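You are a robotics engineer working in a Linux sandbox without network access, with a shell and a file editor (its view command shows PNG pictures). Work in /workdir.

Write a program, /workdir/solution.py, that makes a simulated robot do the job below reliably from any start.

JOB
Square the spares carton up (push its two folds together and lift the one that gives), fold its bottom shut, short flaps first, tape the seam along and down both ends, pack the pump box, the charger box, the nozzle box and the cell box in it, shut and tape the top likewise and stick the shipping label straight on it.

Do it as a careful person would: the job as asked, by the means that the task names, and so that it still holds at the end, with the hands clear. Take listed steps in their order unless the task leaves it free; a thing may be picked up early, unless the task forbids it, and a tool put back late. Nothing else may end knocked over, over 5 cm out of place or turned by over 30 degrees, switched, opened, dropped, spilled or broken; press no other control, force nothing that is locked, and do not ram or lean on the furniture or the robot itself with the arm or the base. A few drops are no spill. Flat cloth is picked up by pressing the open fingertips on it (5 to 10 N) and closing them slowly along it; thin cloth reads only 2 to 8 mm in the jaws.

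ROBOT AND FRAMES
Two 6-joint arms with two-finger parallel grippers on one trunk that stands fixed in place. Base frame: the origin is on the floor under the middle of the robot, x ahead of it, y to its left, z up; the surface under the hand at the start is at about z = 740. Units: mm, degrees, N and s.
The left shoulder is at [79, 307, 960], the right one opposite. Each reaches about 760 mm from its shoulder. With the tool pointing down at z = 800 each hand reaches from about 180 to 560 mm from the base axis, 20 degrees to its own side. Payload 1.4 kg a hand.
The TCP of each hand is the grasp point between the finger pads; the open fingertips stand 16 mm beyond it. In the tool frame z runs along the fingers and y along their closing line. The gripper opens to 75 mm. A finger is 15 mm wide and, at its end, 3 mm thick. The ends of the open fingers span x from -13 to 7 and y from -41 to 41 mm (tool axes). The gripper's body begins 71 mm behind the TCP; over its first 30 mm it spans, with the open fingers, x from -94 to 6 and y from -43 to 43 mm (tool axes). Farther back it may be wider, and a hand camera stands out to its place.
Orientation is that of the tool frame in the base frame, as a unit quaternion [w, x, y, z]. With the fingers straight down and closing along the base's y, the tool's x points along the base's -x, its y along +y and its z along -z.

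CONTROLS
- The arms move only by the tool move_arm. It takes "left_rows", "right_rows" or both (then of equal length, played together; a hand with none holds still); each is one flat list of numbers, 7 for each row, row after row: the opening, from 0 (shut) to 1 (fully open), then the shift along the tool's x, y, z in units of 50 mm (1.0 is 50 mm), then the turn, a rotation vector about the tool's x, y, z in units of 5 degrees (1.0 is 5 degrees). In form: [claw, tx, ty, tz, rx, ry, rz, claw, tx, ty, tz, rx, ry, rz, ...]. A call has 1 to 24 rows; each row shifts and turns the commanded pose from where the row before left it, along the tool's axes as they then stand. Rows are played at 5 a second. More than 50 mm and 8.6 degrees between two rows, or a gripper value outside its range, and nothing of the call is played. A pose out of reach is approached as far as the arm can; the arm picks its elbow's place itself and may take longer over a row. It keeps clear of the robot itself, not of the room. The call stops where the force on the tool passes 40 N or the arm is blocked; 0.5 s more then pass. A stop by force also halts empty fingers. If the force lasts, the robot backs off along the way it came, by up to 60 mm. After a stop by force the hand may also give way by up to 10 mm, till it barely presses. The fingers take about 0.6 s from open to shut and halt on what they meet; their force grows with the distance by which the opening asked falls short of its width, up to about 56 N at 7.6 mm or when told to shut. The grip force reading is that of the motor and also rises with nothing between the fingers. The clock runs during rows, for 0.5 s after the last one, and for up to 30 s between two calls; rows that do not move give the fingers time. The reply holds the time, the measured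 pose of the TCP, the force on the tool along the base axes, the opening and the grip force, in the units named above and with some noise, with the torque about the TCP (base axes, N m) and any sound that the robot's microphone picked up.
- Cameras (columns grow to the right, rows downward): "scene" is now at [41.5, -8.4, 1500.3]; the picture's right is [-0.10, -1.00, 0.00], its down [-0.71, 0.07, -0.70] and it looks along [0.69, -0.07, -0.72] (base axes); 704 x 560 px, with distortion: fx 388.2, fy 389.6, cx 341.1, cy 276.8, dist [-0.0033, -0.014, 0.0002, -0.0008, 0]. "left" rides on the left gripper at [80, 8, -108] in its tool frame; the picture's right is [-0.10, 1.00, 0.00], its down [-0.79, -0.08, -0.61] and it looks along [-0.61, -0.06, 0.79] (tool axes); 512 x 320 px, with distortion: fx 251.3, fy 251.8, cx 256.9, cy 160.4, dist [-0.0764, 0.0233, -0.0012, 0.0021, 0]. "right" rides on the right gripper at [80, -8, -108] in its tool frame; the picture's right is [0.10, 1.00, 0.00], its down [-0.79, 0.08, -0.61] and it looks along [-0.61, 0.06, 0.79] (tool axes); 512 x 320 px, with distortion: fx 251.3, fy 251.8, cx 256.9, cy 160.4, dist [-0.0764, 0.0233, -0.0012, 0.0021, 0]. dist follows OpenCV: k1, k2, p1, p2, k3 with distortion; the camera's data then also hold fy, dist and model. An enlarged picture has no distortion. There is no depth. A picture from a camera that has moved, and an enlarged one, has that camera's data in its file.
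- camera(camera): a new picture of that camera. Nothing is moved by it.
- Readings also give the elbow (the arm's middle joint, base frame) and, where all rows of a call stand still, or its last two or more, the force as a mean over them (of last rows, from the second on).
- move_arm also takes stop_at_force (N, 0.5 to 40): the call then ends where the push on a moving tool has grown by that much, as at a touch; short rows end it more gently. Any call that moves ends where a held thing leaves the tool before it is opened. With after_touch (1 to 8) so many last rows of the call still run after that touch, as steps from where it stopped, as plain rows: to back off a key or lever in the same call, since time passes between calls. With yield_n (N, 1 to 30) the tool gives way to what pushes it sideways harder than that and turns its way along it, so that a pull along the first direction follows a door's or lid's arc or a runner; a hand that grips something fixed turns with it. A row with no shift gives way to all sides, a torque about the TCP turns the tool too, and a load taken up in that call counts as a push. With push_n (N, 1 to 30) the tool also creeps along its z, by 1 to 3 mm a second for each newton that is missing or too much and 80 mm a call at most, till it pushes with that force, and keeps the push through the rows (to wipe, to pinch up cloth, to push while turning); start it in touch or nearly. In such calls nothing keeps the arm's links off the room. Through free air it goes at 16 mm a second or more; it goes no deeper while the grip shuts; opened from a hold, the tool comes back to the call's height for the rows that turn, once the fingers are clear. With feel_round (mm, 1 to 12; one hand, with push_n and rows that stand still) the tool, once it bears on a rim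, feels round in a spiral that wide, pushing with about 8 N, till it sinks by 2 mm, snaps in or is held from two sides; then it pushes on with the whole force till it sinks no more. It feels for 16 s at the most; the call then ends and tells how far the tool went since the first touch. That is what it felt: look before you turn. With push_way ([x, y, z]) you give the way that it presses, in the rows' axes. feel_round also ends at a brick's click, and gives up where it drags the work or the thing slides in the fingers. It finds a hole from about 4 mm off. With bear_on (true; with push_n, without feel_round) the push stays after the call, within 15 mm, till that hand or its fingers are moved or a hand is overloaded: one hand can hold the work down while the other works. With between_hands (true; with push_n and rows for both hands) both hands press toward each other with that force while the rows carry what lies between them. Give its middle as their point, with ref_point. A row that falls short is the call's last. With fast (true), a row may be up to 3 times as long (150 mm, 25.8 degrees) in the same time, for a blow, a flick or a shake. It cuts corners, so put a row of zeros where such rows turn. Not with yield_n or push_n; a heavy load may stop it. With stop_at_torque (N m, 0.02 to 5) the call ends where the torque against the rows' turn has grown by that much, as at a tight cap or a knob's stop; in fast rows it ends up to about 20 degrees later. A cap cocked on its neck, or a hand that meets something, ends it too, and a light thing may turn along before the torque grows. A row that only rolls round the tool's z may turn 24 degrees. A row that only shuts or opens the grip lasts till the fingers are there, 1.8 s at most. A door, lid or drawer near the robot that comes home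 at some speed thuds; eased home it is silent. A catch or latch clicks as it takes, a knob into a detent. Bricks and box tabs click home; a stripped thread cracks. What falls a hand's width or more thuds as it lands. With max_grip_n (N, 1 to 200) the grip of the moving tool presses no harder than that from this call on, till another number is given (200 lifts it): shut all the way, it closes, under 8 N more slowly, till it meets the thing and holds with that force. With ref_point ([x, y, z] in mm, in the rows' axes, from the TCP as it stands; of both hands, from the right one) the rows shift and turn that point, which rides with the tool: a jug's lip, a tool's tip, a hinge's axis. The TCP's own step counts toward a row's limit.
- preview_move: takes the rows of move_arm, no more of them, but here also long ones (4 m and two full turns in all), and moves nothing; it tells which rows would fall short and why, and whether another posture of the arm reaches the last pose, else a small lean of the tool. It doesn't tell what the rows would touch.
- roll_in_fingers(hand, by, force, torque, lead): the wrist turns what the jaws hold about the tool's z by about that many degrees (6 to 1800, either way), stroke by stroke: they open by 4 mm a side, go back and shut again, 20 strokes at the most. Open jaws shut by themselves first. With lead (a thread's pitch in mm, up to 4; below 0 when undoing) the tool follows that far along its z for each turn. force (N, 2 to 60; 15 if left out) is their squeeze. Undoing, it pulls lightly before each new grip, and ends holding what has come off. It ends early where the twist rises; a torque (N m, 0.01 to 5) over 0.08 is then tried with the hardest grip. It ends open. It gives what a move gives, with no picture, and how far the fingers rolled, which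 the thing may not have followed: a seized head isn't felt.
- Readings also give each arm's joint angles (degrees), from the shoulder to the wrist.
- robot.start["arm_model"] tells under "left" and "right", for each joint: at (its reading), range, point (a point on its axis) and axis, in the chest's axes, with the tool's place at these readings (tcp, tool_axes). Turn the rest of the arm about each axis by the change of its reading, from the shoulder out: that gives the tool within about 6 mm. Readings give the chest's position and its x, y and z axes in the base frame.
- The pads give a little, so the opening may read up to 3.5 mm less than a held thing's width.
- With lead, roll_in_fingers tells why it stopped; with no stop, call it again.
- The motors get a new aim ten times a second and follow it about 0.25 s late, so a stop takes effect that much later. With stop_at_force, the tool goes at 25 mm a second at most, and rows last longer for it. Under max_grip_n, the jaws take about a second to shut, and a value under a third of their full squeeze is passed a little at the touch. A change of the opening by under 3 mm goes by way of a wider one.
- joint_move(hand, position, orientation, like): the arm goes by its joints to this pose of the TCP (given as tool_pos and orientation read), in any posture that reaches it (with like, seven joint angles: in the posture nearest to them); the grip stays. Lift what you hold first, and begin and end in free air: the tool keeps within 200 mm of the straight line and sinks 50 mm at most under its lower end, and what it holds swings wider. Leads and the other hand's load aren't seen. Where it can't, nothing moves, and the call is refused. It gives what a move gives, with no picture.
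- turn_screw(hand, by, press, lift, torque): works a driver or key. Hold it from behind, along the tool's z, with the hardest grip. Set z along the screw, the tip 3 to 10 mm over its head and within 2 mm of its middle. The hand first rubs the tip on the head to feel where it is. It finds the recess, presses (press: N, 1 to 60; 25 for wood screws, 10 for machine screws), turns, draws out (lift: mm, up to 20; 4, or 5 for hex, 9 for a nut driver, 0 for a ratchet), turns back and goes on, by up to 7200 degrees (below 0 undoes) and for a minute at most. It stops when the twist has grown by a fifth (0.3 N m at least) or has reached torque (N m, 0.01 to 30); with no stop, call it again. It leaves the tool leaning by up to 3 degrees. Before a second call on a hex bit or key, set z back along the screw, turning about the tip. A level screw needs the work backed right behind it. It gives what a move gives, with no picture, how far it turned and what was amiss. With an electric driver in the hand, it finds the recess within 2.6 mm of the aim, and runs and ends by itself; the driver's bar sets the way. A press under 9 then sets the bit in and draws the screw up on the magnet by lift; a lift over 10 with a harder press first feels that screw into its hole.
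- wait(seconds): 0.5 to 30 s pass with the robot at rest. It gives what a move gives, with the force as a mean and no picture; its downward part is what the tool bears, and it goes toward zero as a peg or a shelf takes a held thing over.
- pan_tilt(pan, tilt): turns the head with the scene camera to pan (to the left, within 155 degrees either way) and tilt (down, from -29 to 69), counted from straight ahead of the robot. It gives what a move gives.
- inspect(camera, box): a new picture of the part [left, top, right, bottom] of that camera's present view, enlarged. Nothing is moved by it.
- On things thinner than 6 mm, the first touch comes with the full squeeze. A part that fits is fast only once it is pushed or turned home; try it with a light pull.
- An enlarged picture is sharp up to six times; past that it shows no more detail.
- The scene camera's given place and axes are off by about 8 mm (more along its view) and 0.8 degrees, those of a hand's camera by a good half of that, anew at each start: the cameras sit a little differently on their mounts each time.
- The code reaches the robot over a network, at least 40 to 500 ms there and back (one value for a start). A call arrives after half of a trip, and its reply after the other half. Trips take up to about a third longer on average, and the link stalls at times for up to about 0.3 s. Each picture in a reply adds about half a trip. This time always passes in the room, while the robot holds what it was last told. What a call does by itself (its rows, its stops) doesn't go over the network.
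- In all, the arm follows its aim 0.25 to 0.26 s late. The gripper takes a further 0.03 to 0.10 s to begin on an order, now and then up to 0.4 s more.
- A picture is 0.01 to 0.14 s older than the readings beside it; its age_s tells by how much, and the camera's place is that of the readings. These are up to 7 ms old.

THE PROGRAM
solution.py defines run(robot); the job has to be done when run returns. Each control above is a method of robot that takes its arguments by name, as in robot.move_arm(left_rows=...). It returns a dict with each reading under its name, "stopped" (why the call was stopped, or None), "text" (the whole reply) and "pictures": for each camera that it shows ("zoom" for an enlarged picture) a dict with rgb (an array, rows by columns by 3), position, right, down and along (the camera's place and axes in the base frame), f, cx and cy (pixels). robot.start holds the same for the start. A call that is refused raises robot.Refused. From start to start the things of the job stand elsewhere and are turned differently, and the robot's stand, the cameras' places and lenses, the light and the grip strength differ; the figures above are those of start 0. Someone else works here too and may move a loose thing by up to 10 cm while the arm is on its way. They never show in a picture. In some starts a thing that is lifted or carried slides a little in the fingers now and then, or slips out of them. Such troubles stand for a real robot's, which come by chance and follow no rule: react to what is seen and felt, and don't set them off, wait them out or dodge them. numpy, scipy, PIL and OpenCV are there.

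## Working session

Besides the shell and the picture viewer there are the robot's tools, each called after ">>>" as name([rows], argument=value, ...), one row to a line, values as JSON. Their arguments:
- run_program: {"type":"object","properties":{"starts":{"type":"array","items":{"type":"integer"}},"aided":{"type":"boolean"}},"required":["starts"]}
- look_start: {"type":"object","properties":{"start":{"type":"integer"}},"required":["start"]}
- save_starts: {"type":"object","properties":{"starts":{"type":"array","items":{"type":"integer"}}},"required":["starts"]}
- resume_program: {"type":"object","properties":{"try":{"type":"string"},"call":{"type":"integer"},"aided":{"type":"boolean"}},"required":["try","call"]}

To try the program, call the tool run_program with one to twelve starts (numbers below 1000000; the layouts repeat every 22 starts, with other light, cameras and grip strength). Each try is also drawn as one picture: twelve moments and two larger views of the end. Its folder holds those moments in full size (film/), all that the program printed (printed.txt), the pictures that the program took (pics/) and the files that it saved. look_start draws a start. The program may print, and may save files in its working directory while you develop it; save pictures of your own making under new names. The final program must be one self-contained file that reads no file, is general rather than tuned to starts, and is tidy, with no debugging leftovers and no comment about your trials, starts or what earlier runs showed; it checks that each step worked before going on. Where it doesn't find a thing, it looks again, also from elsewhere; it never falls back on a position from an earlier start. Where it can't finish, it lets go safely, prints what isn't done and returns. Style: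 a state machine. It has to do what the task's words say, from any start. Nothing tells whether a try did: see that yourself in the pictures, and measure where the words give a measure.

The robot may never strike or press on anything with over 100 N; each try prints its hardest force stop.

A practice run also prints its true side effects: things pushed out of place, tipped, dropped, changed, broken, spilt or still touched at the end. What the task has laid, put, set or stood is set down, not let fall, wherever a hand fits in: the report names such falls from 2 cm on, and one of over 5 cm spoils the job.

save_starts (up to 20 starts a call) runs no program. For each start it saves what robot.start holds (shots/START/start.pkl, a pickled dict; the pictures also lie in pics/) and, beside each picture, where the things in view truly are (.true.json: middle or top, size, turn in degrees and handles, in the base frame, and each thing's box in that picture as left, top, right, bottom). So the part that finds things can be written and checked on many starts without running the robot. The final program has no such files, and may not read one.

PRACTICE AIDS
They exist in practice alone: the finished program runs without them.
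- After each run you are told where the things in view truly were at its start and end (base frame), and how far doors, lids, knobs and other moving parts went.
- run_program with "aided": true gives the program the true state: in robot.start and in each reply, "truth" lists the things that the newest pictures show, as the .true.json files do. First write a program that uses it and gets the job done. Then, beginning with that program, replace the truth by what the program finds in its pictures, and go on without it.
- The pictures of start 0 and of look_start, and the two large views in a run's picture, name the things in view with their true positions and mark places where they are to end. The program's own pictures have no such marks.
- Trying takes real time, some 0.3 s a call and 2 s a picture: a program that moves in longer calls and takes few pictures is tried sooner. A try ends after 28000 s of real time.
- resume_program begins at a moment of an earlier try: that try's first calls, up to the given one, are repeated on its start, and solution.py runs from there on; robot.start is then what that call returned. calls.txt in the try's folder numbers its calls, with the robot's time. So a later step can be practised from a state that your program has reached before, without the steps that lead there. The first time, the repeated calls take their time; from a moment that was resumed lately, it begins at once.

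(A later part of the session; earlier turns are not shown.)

```bash
cd /workdir && cat src/3_things.py src/4_body.py; cat dev/hooks.py; cat dev/build.py
```

```text
# ---------------------------------------------------------------------------------------------- the things

HALF_LENGTH, HALF_WIDTH, HALF_HEIGHT = 121.75, 86.75, 50.75  # the carton, to the middle of its card
CARD = 3.5
FLAP = 86.0
SHORT_HINGE = 47.0
SIDES = {"left": (0, 1), "right": (0, -1), "far": (1, 0), "near": (-1, 0)}  # outward, across and along
SHORT_FLAPS, LONG_FLAPS = ("left", "right"), ("far", "near")


def sheet(start, end, reach):
    """The four corners of a sheet that reaches out from the edge start-end."""
    return np.array([start, end, end + reach, start + reach])


def sheet_block(corners):
    first, second = corners[1] - corners[0], corners[3] - corners[0]
    axes = np.column_stack([unit(first), unit(second), unit(np.cross(first, second))])
    return Block(corners.mean(0), axes, vec(np.linalg.norm(first), np.linalg.norm(second), CARD) / 2)


class Tube:
    """The carton as it lies on one long wall, from flat (angle 0) to square (angle 90); its far end may be shut."""

    def __init__(self, x, y, yaw, angle, shut=False):
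        self.foot = vec(x, y, TABLE_Z + CARD / 2)  # the middle of the wall that lies on the table
        self.yaw, self.angle, self.shut = yaw, angle, shut
        self.ahead, self.along = yawed(yaw)[:, 0], yawed(yaw)[:, 1]

    def bent(self, angle, shove=0.0):
        """The same at another angle, and shoved to the right."""
        return Tube(*(self.foot - self.along * shove)[:2], self.yaw, angle)

    def slope(self):
        c, s = cos_sin(self.angle)
        return UP * s - self.along * c

    def on_wall(self, side, up):
        """A point on the outside of the left (1) or right (-1) wall, and the direction into that wall."""
        into = side * np.cross(self.ahead, self.slope())
        return self.foot + self.along * side * HALF_LENGTH + self.slope() * up - into * CARD / 2, into

    def sheets(self):
        low = [self.foot + self.along * side * HALF_LENGTH for side in (1, -1)]
        high = [corner + self.slope() * 2 * HALF_WIDTH + UP * max(0, CARD - self.angle / 4) for corner in low]
        walls = ((low[0], low[1], HALF_HEIGHT), (high[0], high[1], HALF_HEIGHT),
                 (low[0], high[0], SHORT_HINGE), (low[1], high[1], SHORT_HINGE))
        return [sheet(a - self.ahead * (hinge + FLAP), b - self.ahead * (hinge + FLAP),
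                      self.ahead * (2 * hinge + FLAP * (2 - self.shut))) for a, b, hinge in walls]

    def blocks(self):
        return [sheet_block(corners) for corners in self.sheets()]

    def middle(self):
        return self.foot + self.slope() * HALF_WIDTH


class Carton:
    """The squared carton standing on its lower flaps (stilts) or on its shut bottom.

    flaps holds how far each upper flap is folded inward; yaw 0 puts the seam along the base's y, and skew
    is how far the end walls are out of square.
    """

    def __init__(self, x, y, yaw, stilts, flaps=None, skew=0.0):
        self.yaw, self.stilts, self.skew = yaw, stilts, skew
        self.centre = vec(x, y, TABLE_Z + HALF_HEIGHT + (FLAP if stilts else CARD / 2))
        self.axes = yawed(yaw)
        self.across, self.along = yawed(yaw + skew)[:, 0], self.axes[:, 1]
        self.flaps = dict.fromkeys(SIDES, 0.0) | (flaps or {})
        self.top = self.centre + UP * (HALF_HEIGHT + CARD / 2)

    def folded(self, **flaps):
        return Carton(*self.centre[:2], self.yaw, self.stilts, self.flaps | flaps, self.skew)

    def moved(self, x, y, yaw):
        return Carton(x, y, yaw, self.stilts, self.flaps, self.skew)

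    def middle(self):
        return self.centre

    def seam_patches(self):
        """Patches along the seam and down the left end, which the tape has to cover."""
        ends = [self.top + self.along * along for along in np.linspace(-112, 112, 5)]
        corner = self.top + self.along * (HALF_LENGTH + CARD / 2)
        return [sheet(a - self.across * 9, a + self.across * 9, b - a)
                for a, b in (*zip(ends, ends[1:]), (corner - UP * 8, corner - UP * 36))]

    def hinge(self, side):
        """The middle of a flap's hinge, the outward direction there, and half the hinge."""
        across, along = SIDES[side]
        middle = self.centre + self.across * across * HALF_WIDTH + self.along * along * HALF_LENGTH
        if side in SHORT_FLAPS:
            out = vec(-self.across[1], self.across[0], 0) * along
            return middle + UP * SHORT_HINGE, out, self.across * (HALF_WIDTH - CARD)
        return middle + UP * HALF_HEIGHT, self.axes[:, 0] * across, self.along * (HALF_LENGTH - CARD / 2)

    def on_flap(self, side, up, aside=0.0):
        """A point on the outside of a flap, and the direction into the flap."""
        middle, out, half = self.hinge(side)
        c, s = cos_sin(self.flaps[side])
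        into = -out * c - UP * s
        return middle + (UP * c - out * s) * up + unit(half) * aside - into * CARD / 2, into

    def flap_sheet(self, side):
        middle, out, half = self.hinge(side)
        c, s = cos_sin(self.flaps[side])
        return sheet(middle - half, middle + half, (UP * c - out * s) * FLAP)

    def wall_sheet(self, side):
        middle = self.hinge(side)[0]
        half = self.across * HALF_WIDTH if side in SHORT_FLAPS else self.along * HALF_LENGTH
        return sheet(middle - half, middle + half, UP * (TABLE_Z - middle[2]))

    def sheets(self):
        return [self.flap_sheet(side) for side in SIDES] + [self.wall_sheet(side) for side in SIDES]

    def blocks(self):
        return [sheet_block(corners) for corners in self.sheets()]


ROLLER, ROLL = vec(141, -50, 0), vec(31, 8, 0)  # in the gun's own frame
ROLLER_RADIUS = 12.5
GUN_BALLS = np.vstack([string_of_balls(ROLLER - UP * 14, ROLLER + UP * 14, 3, 13), [[112, -32, 0, 22]],
                       [[*(ROLL + yawed(a) @ AHEAD * 27), 29] for a in range(0, 360, 45)],
                       string_of_balls((-15, -17, 0), (-140, -17, 0), 6, 16)])


class Gun:
    """The tape gun as it lies on the table; its own x runs from the handle to the roller."""

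    def __init__(self, x, y, yaw):
        self.centre, self.yaw, self.axes = vec(x, y, TABLE_Z + 29), yaw, yawed(yaw)

    def blocks(self):
        parts = ((ROLL, (54, 54, 29)), ((120, -38, 0), (34, 25, 29)), ((-78, -17, 0), (76, 13, 17)))
        return [Block(self.centre + self.axes @ middle, self.axes, vec(*half)) for middle, half in parts]


class Grip:
    """Where the tool sits on a thing, in the thing's own frame; the thing's x leans the fingers, its y is pinched."""

    def __init__(self, place, lean, side, width, load):
        c, s = cos_sin(lean)
        self.place, self.axes, self.width = place, tool_axes(AHEAD * s - UP * c, LEFT * side), width
        self.load = Load(placed(load.balls, -place @ self.axes, self.axes.T), load.weight,
                         (load.middle - place) @ self.axes, width)

    def tool_pose(self, centre, axes):
        return centre + axes @ self.place, axes @ self.axes

    def thing_pose(self, place, axes):
        axes = axes @ self.axes.T
        return place - axes @ self.place, axes

    def as_found(self, tool_pose, thing_pose):
        grip, (centre, axes) = copy.copy(self), thing_pose
        grip.place, grip.axes = (tool_pose[0] - centre) @ axes, axes.T @ tool_pose[1]
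        return grip


GUN_LOAD = Load(GUN_BALLS, 4.8, vec(25, 0, -3))
TAPING_GRIP = Grip(vec(-55, -17, -6), 15, -1, 22, GUN_LOAD)  # with the hand's camera toward the roll
CARRYING_GRIPS = [Grip(vec(-70, -17, -6), lean, 1, 22, GUN_LOAD) for lean in (10, 22, 34)]


def taping_axes(along, tilt):
    """The gun's axes as it rolls along a direction, roller down, its handle tilted forward by tilt."""
    c, s = cos_sin(tilt)
    x, y = -UP * c - along * s, UP * s - along * c
    return np.column_stack([x, y, np.cross(x, y)])


BOX_SIZES = {"pump": vec(105, 36, 34), "charger": vec(85, 46, 34), "nozzle": vec(70, 44, 28), "cell": vec(60, 36, 22)}
LABEL_SIZE = vec(114, 76)
LABEL_Z = 815.0


def box_block(name, x, y, yaw, floor=TABLE_Z):
    return Block(vec(x, y, floor + BOX_SIZES[name][2] / 2), yawed(yaw), BOX_SIZES[name] / 2)


def box_balls(box):
    """Balls that fill a box, or a box at each of many places."""
    length, width, height = box.half
    radius = min(width, height)
    reach = AHEAD * (length - radius)
    return placed(np.vstack([string_of_balls(LEFT * y - reach, LEFT * y + reach, 4, radius)
                             for y in (width - radius, radius - width)]), box.centre, box.axes)


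def some_of(places, index):
    return places._replace(centre=places.centre[index], axes=places.axes[index])


def box_grip(half, lean, side, depth):
    """A grip across the middle of a box of that half size, with the fingertips depth below its top."""
    c, s = cos_sin(lean)
    place = UP * (half[2] - depth) - (AHEAD * s - UP * c) * FINGERTIP[2]
    load = Load(box_balls(Block(np.zeros(3), EYE, half)), half.prod() * 8e-5, np.zeros(3))
    return Grip(place, lean, side, 2 * half[1], load)


def leaning_grips(box):
    return [box_grip(box.half, lean, side, 18) for lean in range(-45, 46, 15) for side in (1, -1)]


def blocks_of(thing):
    return [thing] if isinstance(thing, Block) else thing.blocks()


def box_corners(block):
    return block.centre + np.array(list(itertools.product((-1, 1), repeat=3))) * block.half @ block.axes.T


def over_table(xs, ys, height):
    """The corners of a space over the table."""
    return np.array(list(itertools.product(xs, ys, (TABLE_Z, TABLE_Z + height))))


def leaflet_blocks(x, y, yaw):
    """The leaflet's easel, from the middle of its foot."""
    leaning = yawed(yaw) @ turn(LEFT, 20)
    return [Block(vec(x, y, TABLE_Z) + leaning @ vec(40, 0, 141), leaning, vec(40, 210, 141))]


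def feeder_block(label):
    return Block(label.centre + label.axes @ vec(26, 0, -38), label.axes, vec(59, 60, 37))


def label_block(x, y, yaw, height=LABEL_Z):
    return Block(vec(x, y, height), yawed(yaw), vec(*LABEL_SIZE / 2, 0))


def gun_tape_parts(centre, axes):
    """The corners of the roll, of the tape between it and the roller, of the roller, and of the roller's black end."""
    ribbon = np.array([(77.8, 34.9, 0), (130.2, -56.2, 0)])
    parts = [np.vstack([part - UP * 24, part + UP * 24]) for part in (ROLL + CIRCLE * 54, ribbon, ROLLER + CIRCLE * 13)]
    return [centre + part @ axes.T for part in parts + [ROLLER + CIRCLE * ROLLER_RADIUS + UP * 26]]


def gun_red_parts(centre, axes):
    """The corners of the roll's hub and of the handle."""
    hub = ROLL + CIRCLE * 35.7 + UP * 27
    handle = np.vstack([vec(x, -17, 0) + CIRCLE[:, (2, 0, 1)] * (0, 13.4, 18.8) for x in (-154, -30)])
    return [centre + part @ axes.T for part in (hub, handle)]


# ---------------------------------------------------------------------------------------------- moving

class Body:
    """Sends joint paths to the robot and keeps its readings."""

    def __init__(self, robot):
        self.robot = robot
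        self.left, self.right = self.arms = Arm("left"), Arm("right")
        self.sounds = ""
        self.take(robot.start)
        for arm in self.arms:
            arm.told = arm.read

    def other(self, arm):
        return self.right if arm is self.left else self.left

    def span(self):
        """How far the two hands' fingertips are apart."""
        return np.linalg.norm(self.left.tip() - self.right.tip())

    def take(self, reply):
        for arm in self.arms:
            if arm.name + "_joint angles" in reply:
                arm.read = np.delete(np.array(reply[arm.name + "_joint angles"], float), 2)
                arm.width = reply[arm.name + "_grip_width"]
        self.sounds += str(reply.get("heard") or "")
        return reply

    def wait(self, seconds):
        self.take(self.robot.wait(seconds=seconds))

    def reset(self, arm):
        """Tells the arm to stand where it is, so that the commanded pose is known again."""
        q = np.clip(arm.read, JOINT_LOW + 1, JOINT_HIGH - 1)
        place, axes = Arm(arm.name).pose(q)
        x, y, z, w = Rotation.from_matrix(axes).as_quat().tolist()
        try:
            self.take(self.robot.joint_move(hand=arm.name, position=place.tolist(), orientation=[w, x, y, z],
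                                            like=np.insert(q, 2, 0).tolist()))
        except self.robot.Refused:
            return
        arm.told = q

    @staticmethod
    def rows(arm, joints, opening):
        """move_arm's rows that take the arm's commanded pose through these joint angles."""
        places, axes = Arm(arm.name).pose(np.vstack([arm.told, joints]))
        shifts = np.einsum("ni,nij->nj", np.diff(places, axis=0), axes[:-1]) / 50
        swings = rotation_vector(np.swapaxes(axes[:-1], 1, 2) @ axes[1:]) / 5
        return np.column_stack([np.full(len(shifts), opening / FULL_OPENING), shifts, swings])

    @staticmethod
    def spread(starts, paths, pace):
        """Cuts paths of equally many legs into rows of about pace mm."""
        rows = {arm: [] for arm in paths}
        for k in range(len(next(iter(paths.values())))):
            legs = {arm: (path[k - 1] if k else starts[arm], path[k]) for arm, path in paths.items()}
            count = 1
            for arm, (a, b) in legs.items():
                places, axes = arm.pose(np.linspace(a, b, 9))
                shift = np.linalg.norm(np.diff(places, axis=0), axis=1).max()
                swing = np.linalg.norm(rotation_vector(np.swapaxes(axes[:-1], 1, 2) @ axes[1:]), axis=1).max()
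                count = max(count, math.ceil(8 * max(shift / pace, swing / min(8.0, pace / 3))))
            for arm, (a, b) in legs.items():
                rows[arm].extend(np.linspace(a, b, count + 1)[1:])
        return {arm: np.array(joints) for arm, joints in rows.items()}

    def move(self, paths, pace=15.0, settle=2, jolts=1, **options):
        """Plays joint paths, one for each arm named, together; then stands still for settle rows.

        It goes on after as many stops by force as jolts says.
        """
        paths = {arm: np.clip(np.reshape(path, (-1, 6)), JOINT_LOW + 0.3, JOINT_HIGH - 0.3)
                 for arm, path in paths.items()}
        left_over = self.spread({arm: arm.told for arm in paths}, paths, pace)
        left_over = {arm: np.vstack([joints] + [joints[-1]] * settle) for arm, joints in left_over.items()}
        while len(next(iter(left_over.values()))):
            rows = {arm.name + "_rows": self.rows(arm, joints[:24], arm.opening).ravel().tolist()
                    for arm, joints in left_over.items()}
            reply = self.take(self.robot.move_arm(**rows, **options))
            for arm, joints in left_over.items():
                arm.told = arm.read if reply["stopped"] else joints[:24][-1]
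            if any(arm.width < arm.load.width - 6 for arm in self.arms):
                raise Trouble("what a hand held has slipped from it")
            if reply["stopped"]:
                jolts -= "left the tool" not in reply["stopped"]
                if jolts < 0:
                    raise Trouble(reply["stopped"])
                row = int(reply["stopped"].split("row")[1].split()[0].strip(":,"))
                rest = {arm: joints[min(row, len(joints) - 1):] for arm, joints in left_over.items()}
                left_over = self.spread({arm: arm.told for arm in paths}, rest, pace + 1)
            elif "out of reach" in reply["text"]:
                for arm in paths:
                    self.reset(arm)
                raise Trouble("a pose was out of reach")
            else:
                left_over = {arm: joints[24:] for arm, joints in left_over.items()}

    def grip(self, arm, opening, force=200):
        """Opens or shuts one hand where it stands."""
        arm.opening = opening
        self.move({arm: arm.told}, settle=6 if force < 200 else 4, max_grip_n=force)

    def trim(self, arm, q, rounds=2):
        """Goes to q in free air and takes out the sag of the joints; tells how far off it had to aim."""
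        self.move({arm: arm.bearing(q)})
        for _ in range(rounds):
            miss = arm.pose(q)[0] - arm.pose()[0]
            if np.linalg.norm(miss) < 1.5:
                break
            self.move({arm: arm.shifted(arm.told, miss.clip(-12, 12))})
        return arm.pose(arm.told)[0] - arm.pose(arm.bearing(q))[0]


# ================= DEV HOOKS
import pickle, time, builtins
LOG=[]
def print(*a,**k):
    if not LOG: LOG.append(open('log.txt','w'))
    builtins.print(*a,**k,file=LOG[0],flush=True)
    t=' '.join(map(str,a))
    if len(a)==1 and not k and t[:1] not in ' +-T' and '(' not in t[:4] or t.startswith(('The ','Not done')): builtins.print(int(NOW[0]),t[:70])
NOW=[0]
np.set_printoptions(precision=1,suppress=True,linewidth=190)
class Proxy:
    def __init__(s,r): s.r=r;s.start=r.start;s.Refused=r.Refused;s.truth={};s.t=r.start.get('t',0);s.n=0;s.last=r.start;s.eat(r.start)
    def eat(s,x):
        s.t=NOW[0]=x.get('t',s.t);s.last=x
        if 'truth' in x:
            T=x['truth'];T=T['things'] if isinstance(T,dict) else T
            s.fresh=set()
            for t in T: s.truth[t['name']]=dict(t,at=s.t)
        if x.get('stopped'): print('  !! stop',s.t,x['stopped'][:75],x.get('left_contact_force'),x.get('right_contact_force'))
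        for l in x.get('text','').split('\n'):
            if 'out of reach' in l: print('  !!',l[:200])
        return x
    def __getattr__(s,k):
        f=getattr(s.r,k)
        def g(**kw): s.n+=1;return s.eat(f(**kw))
        return g
def dump(o,seen):
    if isinstance(o,(Proxy,)): return ('@proxy',)
    if isinstance(o,View): return None
    if o is NO_LOAD: return ('@noload',)
    if o is TAPING_GRIP: return ('@tg',)
    if isinstance(o,Grip) and o in CARRYING_GRIPS: return ('@cg',CARRYING_GRIPS.index(o))
    if isinstance(o,Arm) and id(o) in seen: return ('@arm',o.name)
    if isinstance(o,Body) and id(o) in seen: return ('@body',)
    if isinstance(o,tuple) and hasattr(o,'_fields'): return ('@nt',type(o).__name__,[dump(v,seen) for v in o])
    if isinstance(o,Counter): return o
    if isinstance(o,dict): return ('@dict',[(dump(k,seen),dump(v,seen)) for k,v in o.items()])
    if isinstance(o,(list,tuple)): return ('@'+type(o).__name__,[dump(v,seen) for v in o])
    if type(o).__module__==Job.__module__ and hasattr(o,'__dict__'):
        seen.add(id(o));return ('@obj',type(o).__name__,{k:dump(v,seen) for k,v in o.__dict__.items()})
    return o
def undump(o,job,proxy):
    if not(isinstance(o,tuple) and o and isinstance(o[0],str) and o[0][0]=='@'): return o
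    u=lambda v:undump(v,job,proxy);k=o[0]
    if k=='@proxy': return proxy
    if k=='@noload': return NO_LOAD
    if k=='@tg': return TAPING_GRIP
    if k=='@cg': return CARRYING_GRIPS[o[1]]
    if k=='@arm': return getattr(job.body,o[1])
    if k=='@body': return job.body
    if k=='@nt': return globals()[o[1]](*map(u,o[2]))
    if k=='@dict': return {u(a):u(b) for a,b in o[1]}
    if k=='@list': return [u(v) for v in o[1]]
    if k=='@tuple': return tuple(u(v) for v in o[1])
    C=globals()[o[1]]
    x={'Job':job,'DevJob':job,'Body':job.body,'Eyes':job.eyes,'DevEyes':job.eyes}.get(o[1]) or (getattr(job.body,o[2]['name']) if o[1]=='Arm' else C.__new__(C))
    for a,b in o[2].items(): setattr(x,a,u(b))
    return x
def tval(P,n):
    t=P.truth.get(n);return t
def true_carton(P,guess):
    t={k[14:]:v for k,v in P.truth.items() if k.startswith('spares carton') and 'centre' in v};c=lambda n:vec(*t[n]['centre'])
    if isinstance(guess,Tube):
        w=max((k for k in t if k.endswith('wall')),key=lambda k:t[k]['at']);ang=t[w]['now'] if 'back' not in w else 180-t[w]['now']
        if guess.shut:
            f=t[''];yaw=guess.yaw+wrap(f['yaw']+90-guess.yaw,90);return Tube(*c('')[:2],yaw,90,True)
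        if '' in t: return Tube(*c('')[:2],t['']['yaw']+90,ang)
        k=Tube(0,0,heading(c('left top flap')-c('left bottom flap')),ang)
        return Tube(*(c('back wall')-k.slope()*2*HALF_WIDTH)[:2],k.yaw,ang)
    up='top' if not guess.stilts else 'bottom';new=max(v['at'] for v in t.values())
    if t['']['at']<new-0.01: print('   (front wall is old)')
    yaw=guess.yaw+wrap(t['']['yaw']+90-guess.yaw,180);ex=yawed(yaw)[:,0];m=1 if (c('')-guess.centre)@ex<0 else -1
    C=c('')+ex*m*HALF_WIDTH;names={'left':'left','right':'right','front':'near' if m>0 else 'far','back':'far' if m>0 else 'near'}
    fl=dict(guess.flaps)
    for k,n in names.items():
        if f'{k} {up} flap' in t: fl[n]=t[f'{k} {up} flap']['now']
    return Carton(*C[:2],yaw,guess.stilts,fl)
def cstr(c):
    if isinstance(c,Tube): return 'tube %s yaw %.1f ang %.1f'%(c.foot[:2],c.yaw,c.angle)
    return 'carton %s yaw %.1f '%(c.centre[:2],c.yaw)+' '.join('%s %.0f'%(k[0],v) for k,v in c.flaps.items())
def brief(P):
    t={k[14:]:v for k,v in P.truth.items() if k.startswith('spares carton') and 'centre' in v}
    if not t: return ''
    new=max(v['at'] for v in t.values());t={k:v for k,v in t.items() if v['at']==new}
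    s=' '.join('%s=%g'%(''.join(w[0] for w in k.split()),v['now']) for k,v in sorted(t.items()) if 'now' in v and abs(v['now'])>2.5 and k not in('back wall','right wall'))
    f=t.get('');return (('%s y%g t%g '%(f['centre'],f['yaw'],f['tilt'])) if f else '')+s+(' (old)' if new<P.t-0.01 else '')
def cs(c): return np.r_[c.foot[:2],c.yaw,c.angle] if isinstance(c,Tube) else np.r_[c.centre[:2],c.yaw,list(c.flaps.values())]
class DevEyes(Eyes):
    def tr(s,n):
        P=s.body.robot;t=P.truth.get(n);return t if t and t['at']>=P.t-0.01 else None
    def err(s,n,c,yaw,dy=0,per=180):
        t=s.tr(n);return '%s(%.0f %.0f %.0f%s)'%(n[:3],*(c[:2]-vec(*t['centre'][:2])),wrap(yaw-t['yaw']-dy,per),' TILT%g'%t['tilt'] if t.get('tilt') else '') if t else '%s[%.0f %.0f %.0f]'%(n[:3],*c[:2],yaw)
    def view(s,*a,**k):
        v=Eyes.view(s,*a,**k);s.dev_view=v;return v
    def table(s):
        r=Eyes.table(s);print('  table',vec(*r[0]),r[1].ravel(),end=' ');return r
    def label(s,g): l=Eyes.label(s,g);print(s.err('shipping label',l.centre,heading(l.axes[:,0]),90,360),end=' ');return l
    def stuck_label(s,c):
        l=Eyes.stuck_label(s,c);print('  label',(l.centre-c.top)@c.axes,'%.1f'%wrap(heading(l.axes[:,0])-c.yaw-90,180),s.err('shipping label',l.centre,heading(l.axes[:,0]),90));return l
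    def gun(s,g): r=Eyes.gun(s,g);print(s.err('red tape gun',r.centre,r.yaw,0,360),end=' ');return r
    def box(s,n,g,but=()): r=Eyes.box(s,n,g,but);print(s.err(n+' box',r.centre,heading(r.axes[:,0])),end='\n' if n=='cell' else ' ');return r
    def packed_box(s,n,g,c):
        r=Eyes.packed_box(s,n,g,c);print('  packed',r and s.err(n+' box',r.centre,heading(r.axes[:,0])));return r
    def told(s,g,c):
        try: e='err %s'%(cs(c)-cs(true_carton(s.body.robot,g or c))).round().astype(int)
        except Exception: e=''
        print('  see',cstr(c),e,end='\n' if g else ' ')
        if LOOKS: pickle.dump((dump(g,set()),dump(c,set()),dict(s.body.robot.truth),s.mount,s.tone,s.body.robot.last['pictures']['zoom'],s.dev_view.clear.astype(np.uint8)),open('see_%06.1f.pkl'%s.body.robot.t,'wb'))
        return c
    def carton(s,g,loose=()): return s.told(g,Eyes.carton(s,g,loose))
    def tube(s,g): return s.told(g,Eyes.tube(s,g))
    def sight(s,arm,on_table=False):
        p=arm.tip();ok=Eyes.sight(s,arm,on_table);d=np.linalg.norm(arm.tip()-p);print(('T' if on_table else '+') if ok else '-',end='%.1f'%d if d>.5 else '');return ok
    def taped(s,c):
        r=Eyes.taped(s,c);v=s.dev_view;print('  tape',np.array([v.share(v.coloured('tape'),[p]) for p in c.seam_patches()]));return r
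    def missing(s,things):
        r=Eyes.missing(s,things)
        if r: print('  missing',r)
        return r
    def calibrate(s):
        m=Eyes.calibrate(s);print(' cal %d'%m,s.mount,*(['%s %s %s'%(a.base-Arm(a.name).base,rotation_vector(a.tilt)[:2],a.offsets) for a in s.body.arms] if s.sightings[-1][-1] else []));return m
class Halt(Exception): pass
class DevJob(Job):
    def come_clear(s):
        s.troubles=getattr(s,'troubles',0)+1
        if s.troubles>RECOVER: raise Halt()
        Job.come_clear(s)
    def note(s,what,plans):
        print('  plan',what,' '.join('%s %.2f (%d,%d)-(%d,%d)'%(a.name[0],p.cost,*[v for R in(a.pose(p.free[0])[1],a.pose(p.free[-1])[1]) for v in(heading(R[:,2]),-math.degrees(math.asin(R[2,2]*.99999)))]) for a,p in plans.items()))
    def trace(s,*w):
        if w[0]=='gun':
            A=s.right;o,G=TAPING_GRIP.thing_pose(*A.pose());c,R=w[1].thing_pose(*A.pose());t=s.eyes.tr('red tape gun');ax=s.carton.axes
            print('  gun seen-model roller',(c+R@ROLLER-o-G@ROLLER)@ax,'rot',rotation_vector(R@G.T)@ax,'true-seen',t and (t['centre']-c)@ax)
            return
        if w[0]=='pop' and (VERBOSE is True or 'pop' in VERBOSE):
            print('   ',*['%.1f'%x if isinstance(x,float) else x for x in w],*['%s tip%s F%s lag %.0f/%.0f/%.0f'%(a.name[0],a.tip(),a.push(a.tip()),np.linalg.norm(a.pose(a.told)[0]-a.pose()[0]),np.linalg.norm(rotation_vector(a.pose(a.told)[1].T@a.pose()[1])),np.abs(a.told-a.read).max()) for a in s.body.arms],brief(s.body.robot));return
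        if w[0] in('grip','set','load') and w[1]!='gun' and (VERBOSE is True or w[0] in VERBOSE):
            A=[a for a in s.body.arms if np.abs(a.told-PARKED).max()>8][-1];t=s.body.robot.truth.get(w[1]+' box');p,R=A.pose()
            if t: print('   ',*w,'tcp',p,'box-in-tool',(vec(*t['centre'])-p)@R,'dyaw %.1f'%wrap(t['yaw']-heading(R[:,0]),180),'tilt',t.get('tilt'),'F',A.push(p),'' if t['at']==s.body.robot.t else 'old')
            return
        if VERBOSE is True or w[0] in VERBOSE: print('   ',*['%.1f'%x if isinstance(x,float) else x for x in w],*['%s%s'%(a.name[0],a.push(a.tip())) for a in s.body.arms if np.abs(a.told-PARKED).max()>8],brief(s.body.robot))
def roll_trace(s,st):
    A=s.arm;o,G=s.grip.thing_pose(*A.pose());ro=o+G@ROLLER;c=s.carton;r=lambda v:' '.join('%.0f'%x for x in v)
    print('    roll',r(st),'|',r((ro-c.top)@c.axes),'| F',A.push(ro)@c.axes,'sh',r(s.shift),'| ao',r(s.aim_off),s.body.robot.last.get('heard') or '',brief(s.body.robot)[:26])
Roller.trace=roll_trace
def patch(job):
    if CALFROM:
        d=pickle.load(open(CALFROM,'rb'));job.eyes.sightings=[(getattr(job.body,s[0]),*s[1:]) for s in d];job.eyes.calibrate()
    if job.eyes.table_top is None: job.eyes.table_top=job.table
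    job.eyes.head=None;job.eyes.turn_head(HEAD)
def run(robot):
    P=Proxy(robot);job=DevJob(P)
    job.eyes=DevEyes(job.body)
    state=job.start;saves=[]
    if RESUME:
        saves=[x for x in pickle.load(open(f'/workdir/runs/{RESUME}/states.pkl','rb')) if x[0]<=P.t+0.05]
        t,name,d,truth=saves.pop();undump(d,job,P);P.truth=truth|P.truth;state=getattr(job,STATE or name);job.body.take(robot.start);patch(job);print('resume',t,P.t,name)
    n=0;count={}
    try:
        while state and state.__name__!=UNTIL:
            saves.append((P.t,state.__name__,dump(job,set()),dict(P.truth)));pickle.dump(saves,open('states.pkl','wb'))
            count[state.__name__]=count.get(state.__name__,0)+1
            if count[state.__name__]>MAXREP+8*(state.__name__=='pack'): print('too many '+state.__name__);break
            print('==',state.__name__,int(P.t),end=' ' if VERBOSE==() else '\n')
            state=job.step(state)
    except Halt: print('HALT')
    except Exception: import traceback;print('CRASH',1);builtins.print(traceback.format_exc()[-600:])
    saves.append((P.t,state.__name__ if state else 'end',dump(job,set()),dict(P.truth)));pickle.dump(saves,open('states.pkl','wb'))
#!/usr/bin/env python3
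"""build.py [final] [KEY=value ...]; at=RUN:state[:k] prints the call to resume from"""
import sys,glob,pickle,py_compile,os
src=''.join(open(f).read() for f in sorted(glob.glob('/workdir/src/[0-9]*.py')))
if 'final' in sys.argv:
    open('/workdir/solution.py','w').write(src.rstrip()+'\n')
else:
    o=dict(LOOKS='True',CALFROM='None',RESUME='None',STATE='None',UNTIL='None',VERBOSE='()',MAXREP='9',RECOVER='2');extra=''
    for a in sys.argv[1:]:
        k,v=a.split('=',1)
        if k=='at':
            run,st,*n=v.split(':');run=os.path.basename(glob.glob('/workdir/runs/'+run+'*')[0])
            t=[x[0] for x in pickle.load(open(f'/workdir/runs/{run}/states.pkl','rb')) if x[1]==st][int(n[0]) if n else 0]
            c=[l.split() for l in open(f'/workdir/runs/{run}/calls.txt')];c=[x for x in c if x and x[0].isdigit() and float(x[1])<=t+0.051]
            print('resume',run,'call',c[-1][0],c[-1][1],t);o['RESUME']=repr(run)
        elif k=='x': extra+=open('/workdir/dev/'+v).read()
        elif k in('STATE','UNTIL','CALFROM'): o[k]=repr(v)
        elif k=='VERBOSE': o[k]='True' if v=='1' else repr(tuple(v.split(',')))
        else: o[k]=v
    open('/workdir/solution.py','w').write(src+''.join(f'{k}={v}\n' for k,v in o.items())+open('/workdir/dev/hooks.py').read()+extra)
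py_compile.compile('/workdir/solution.py',doraise=True)
```

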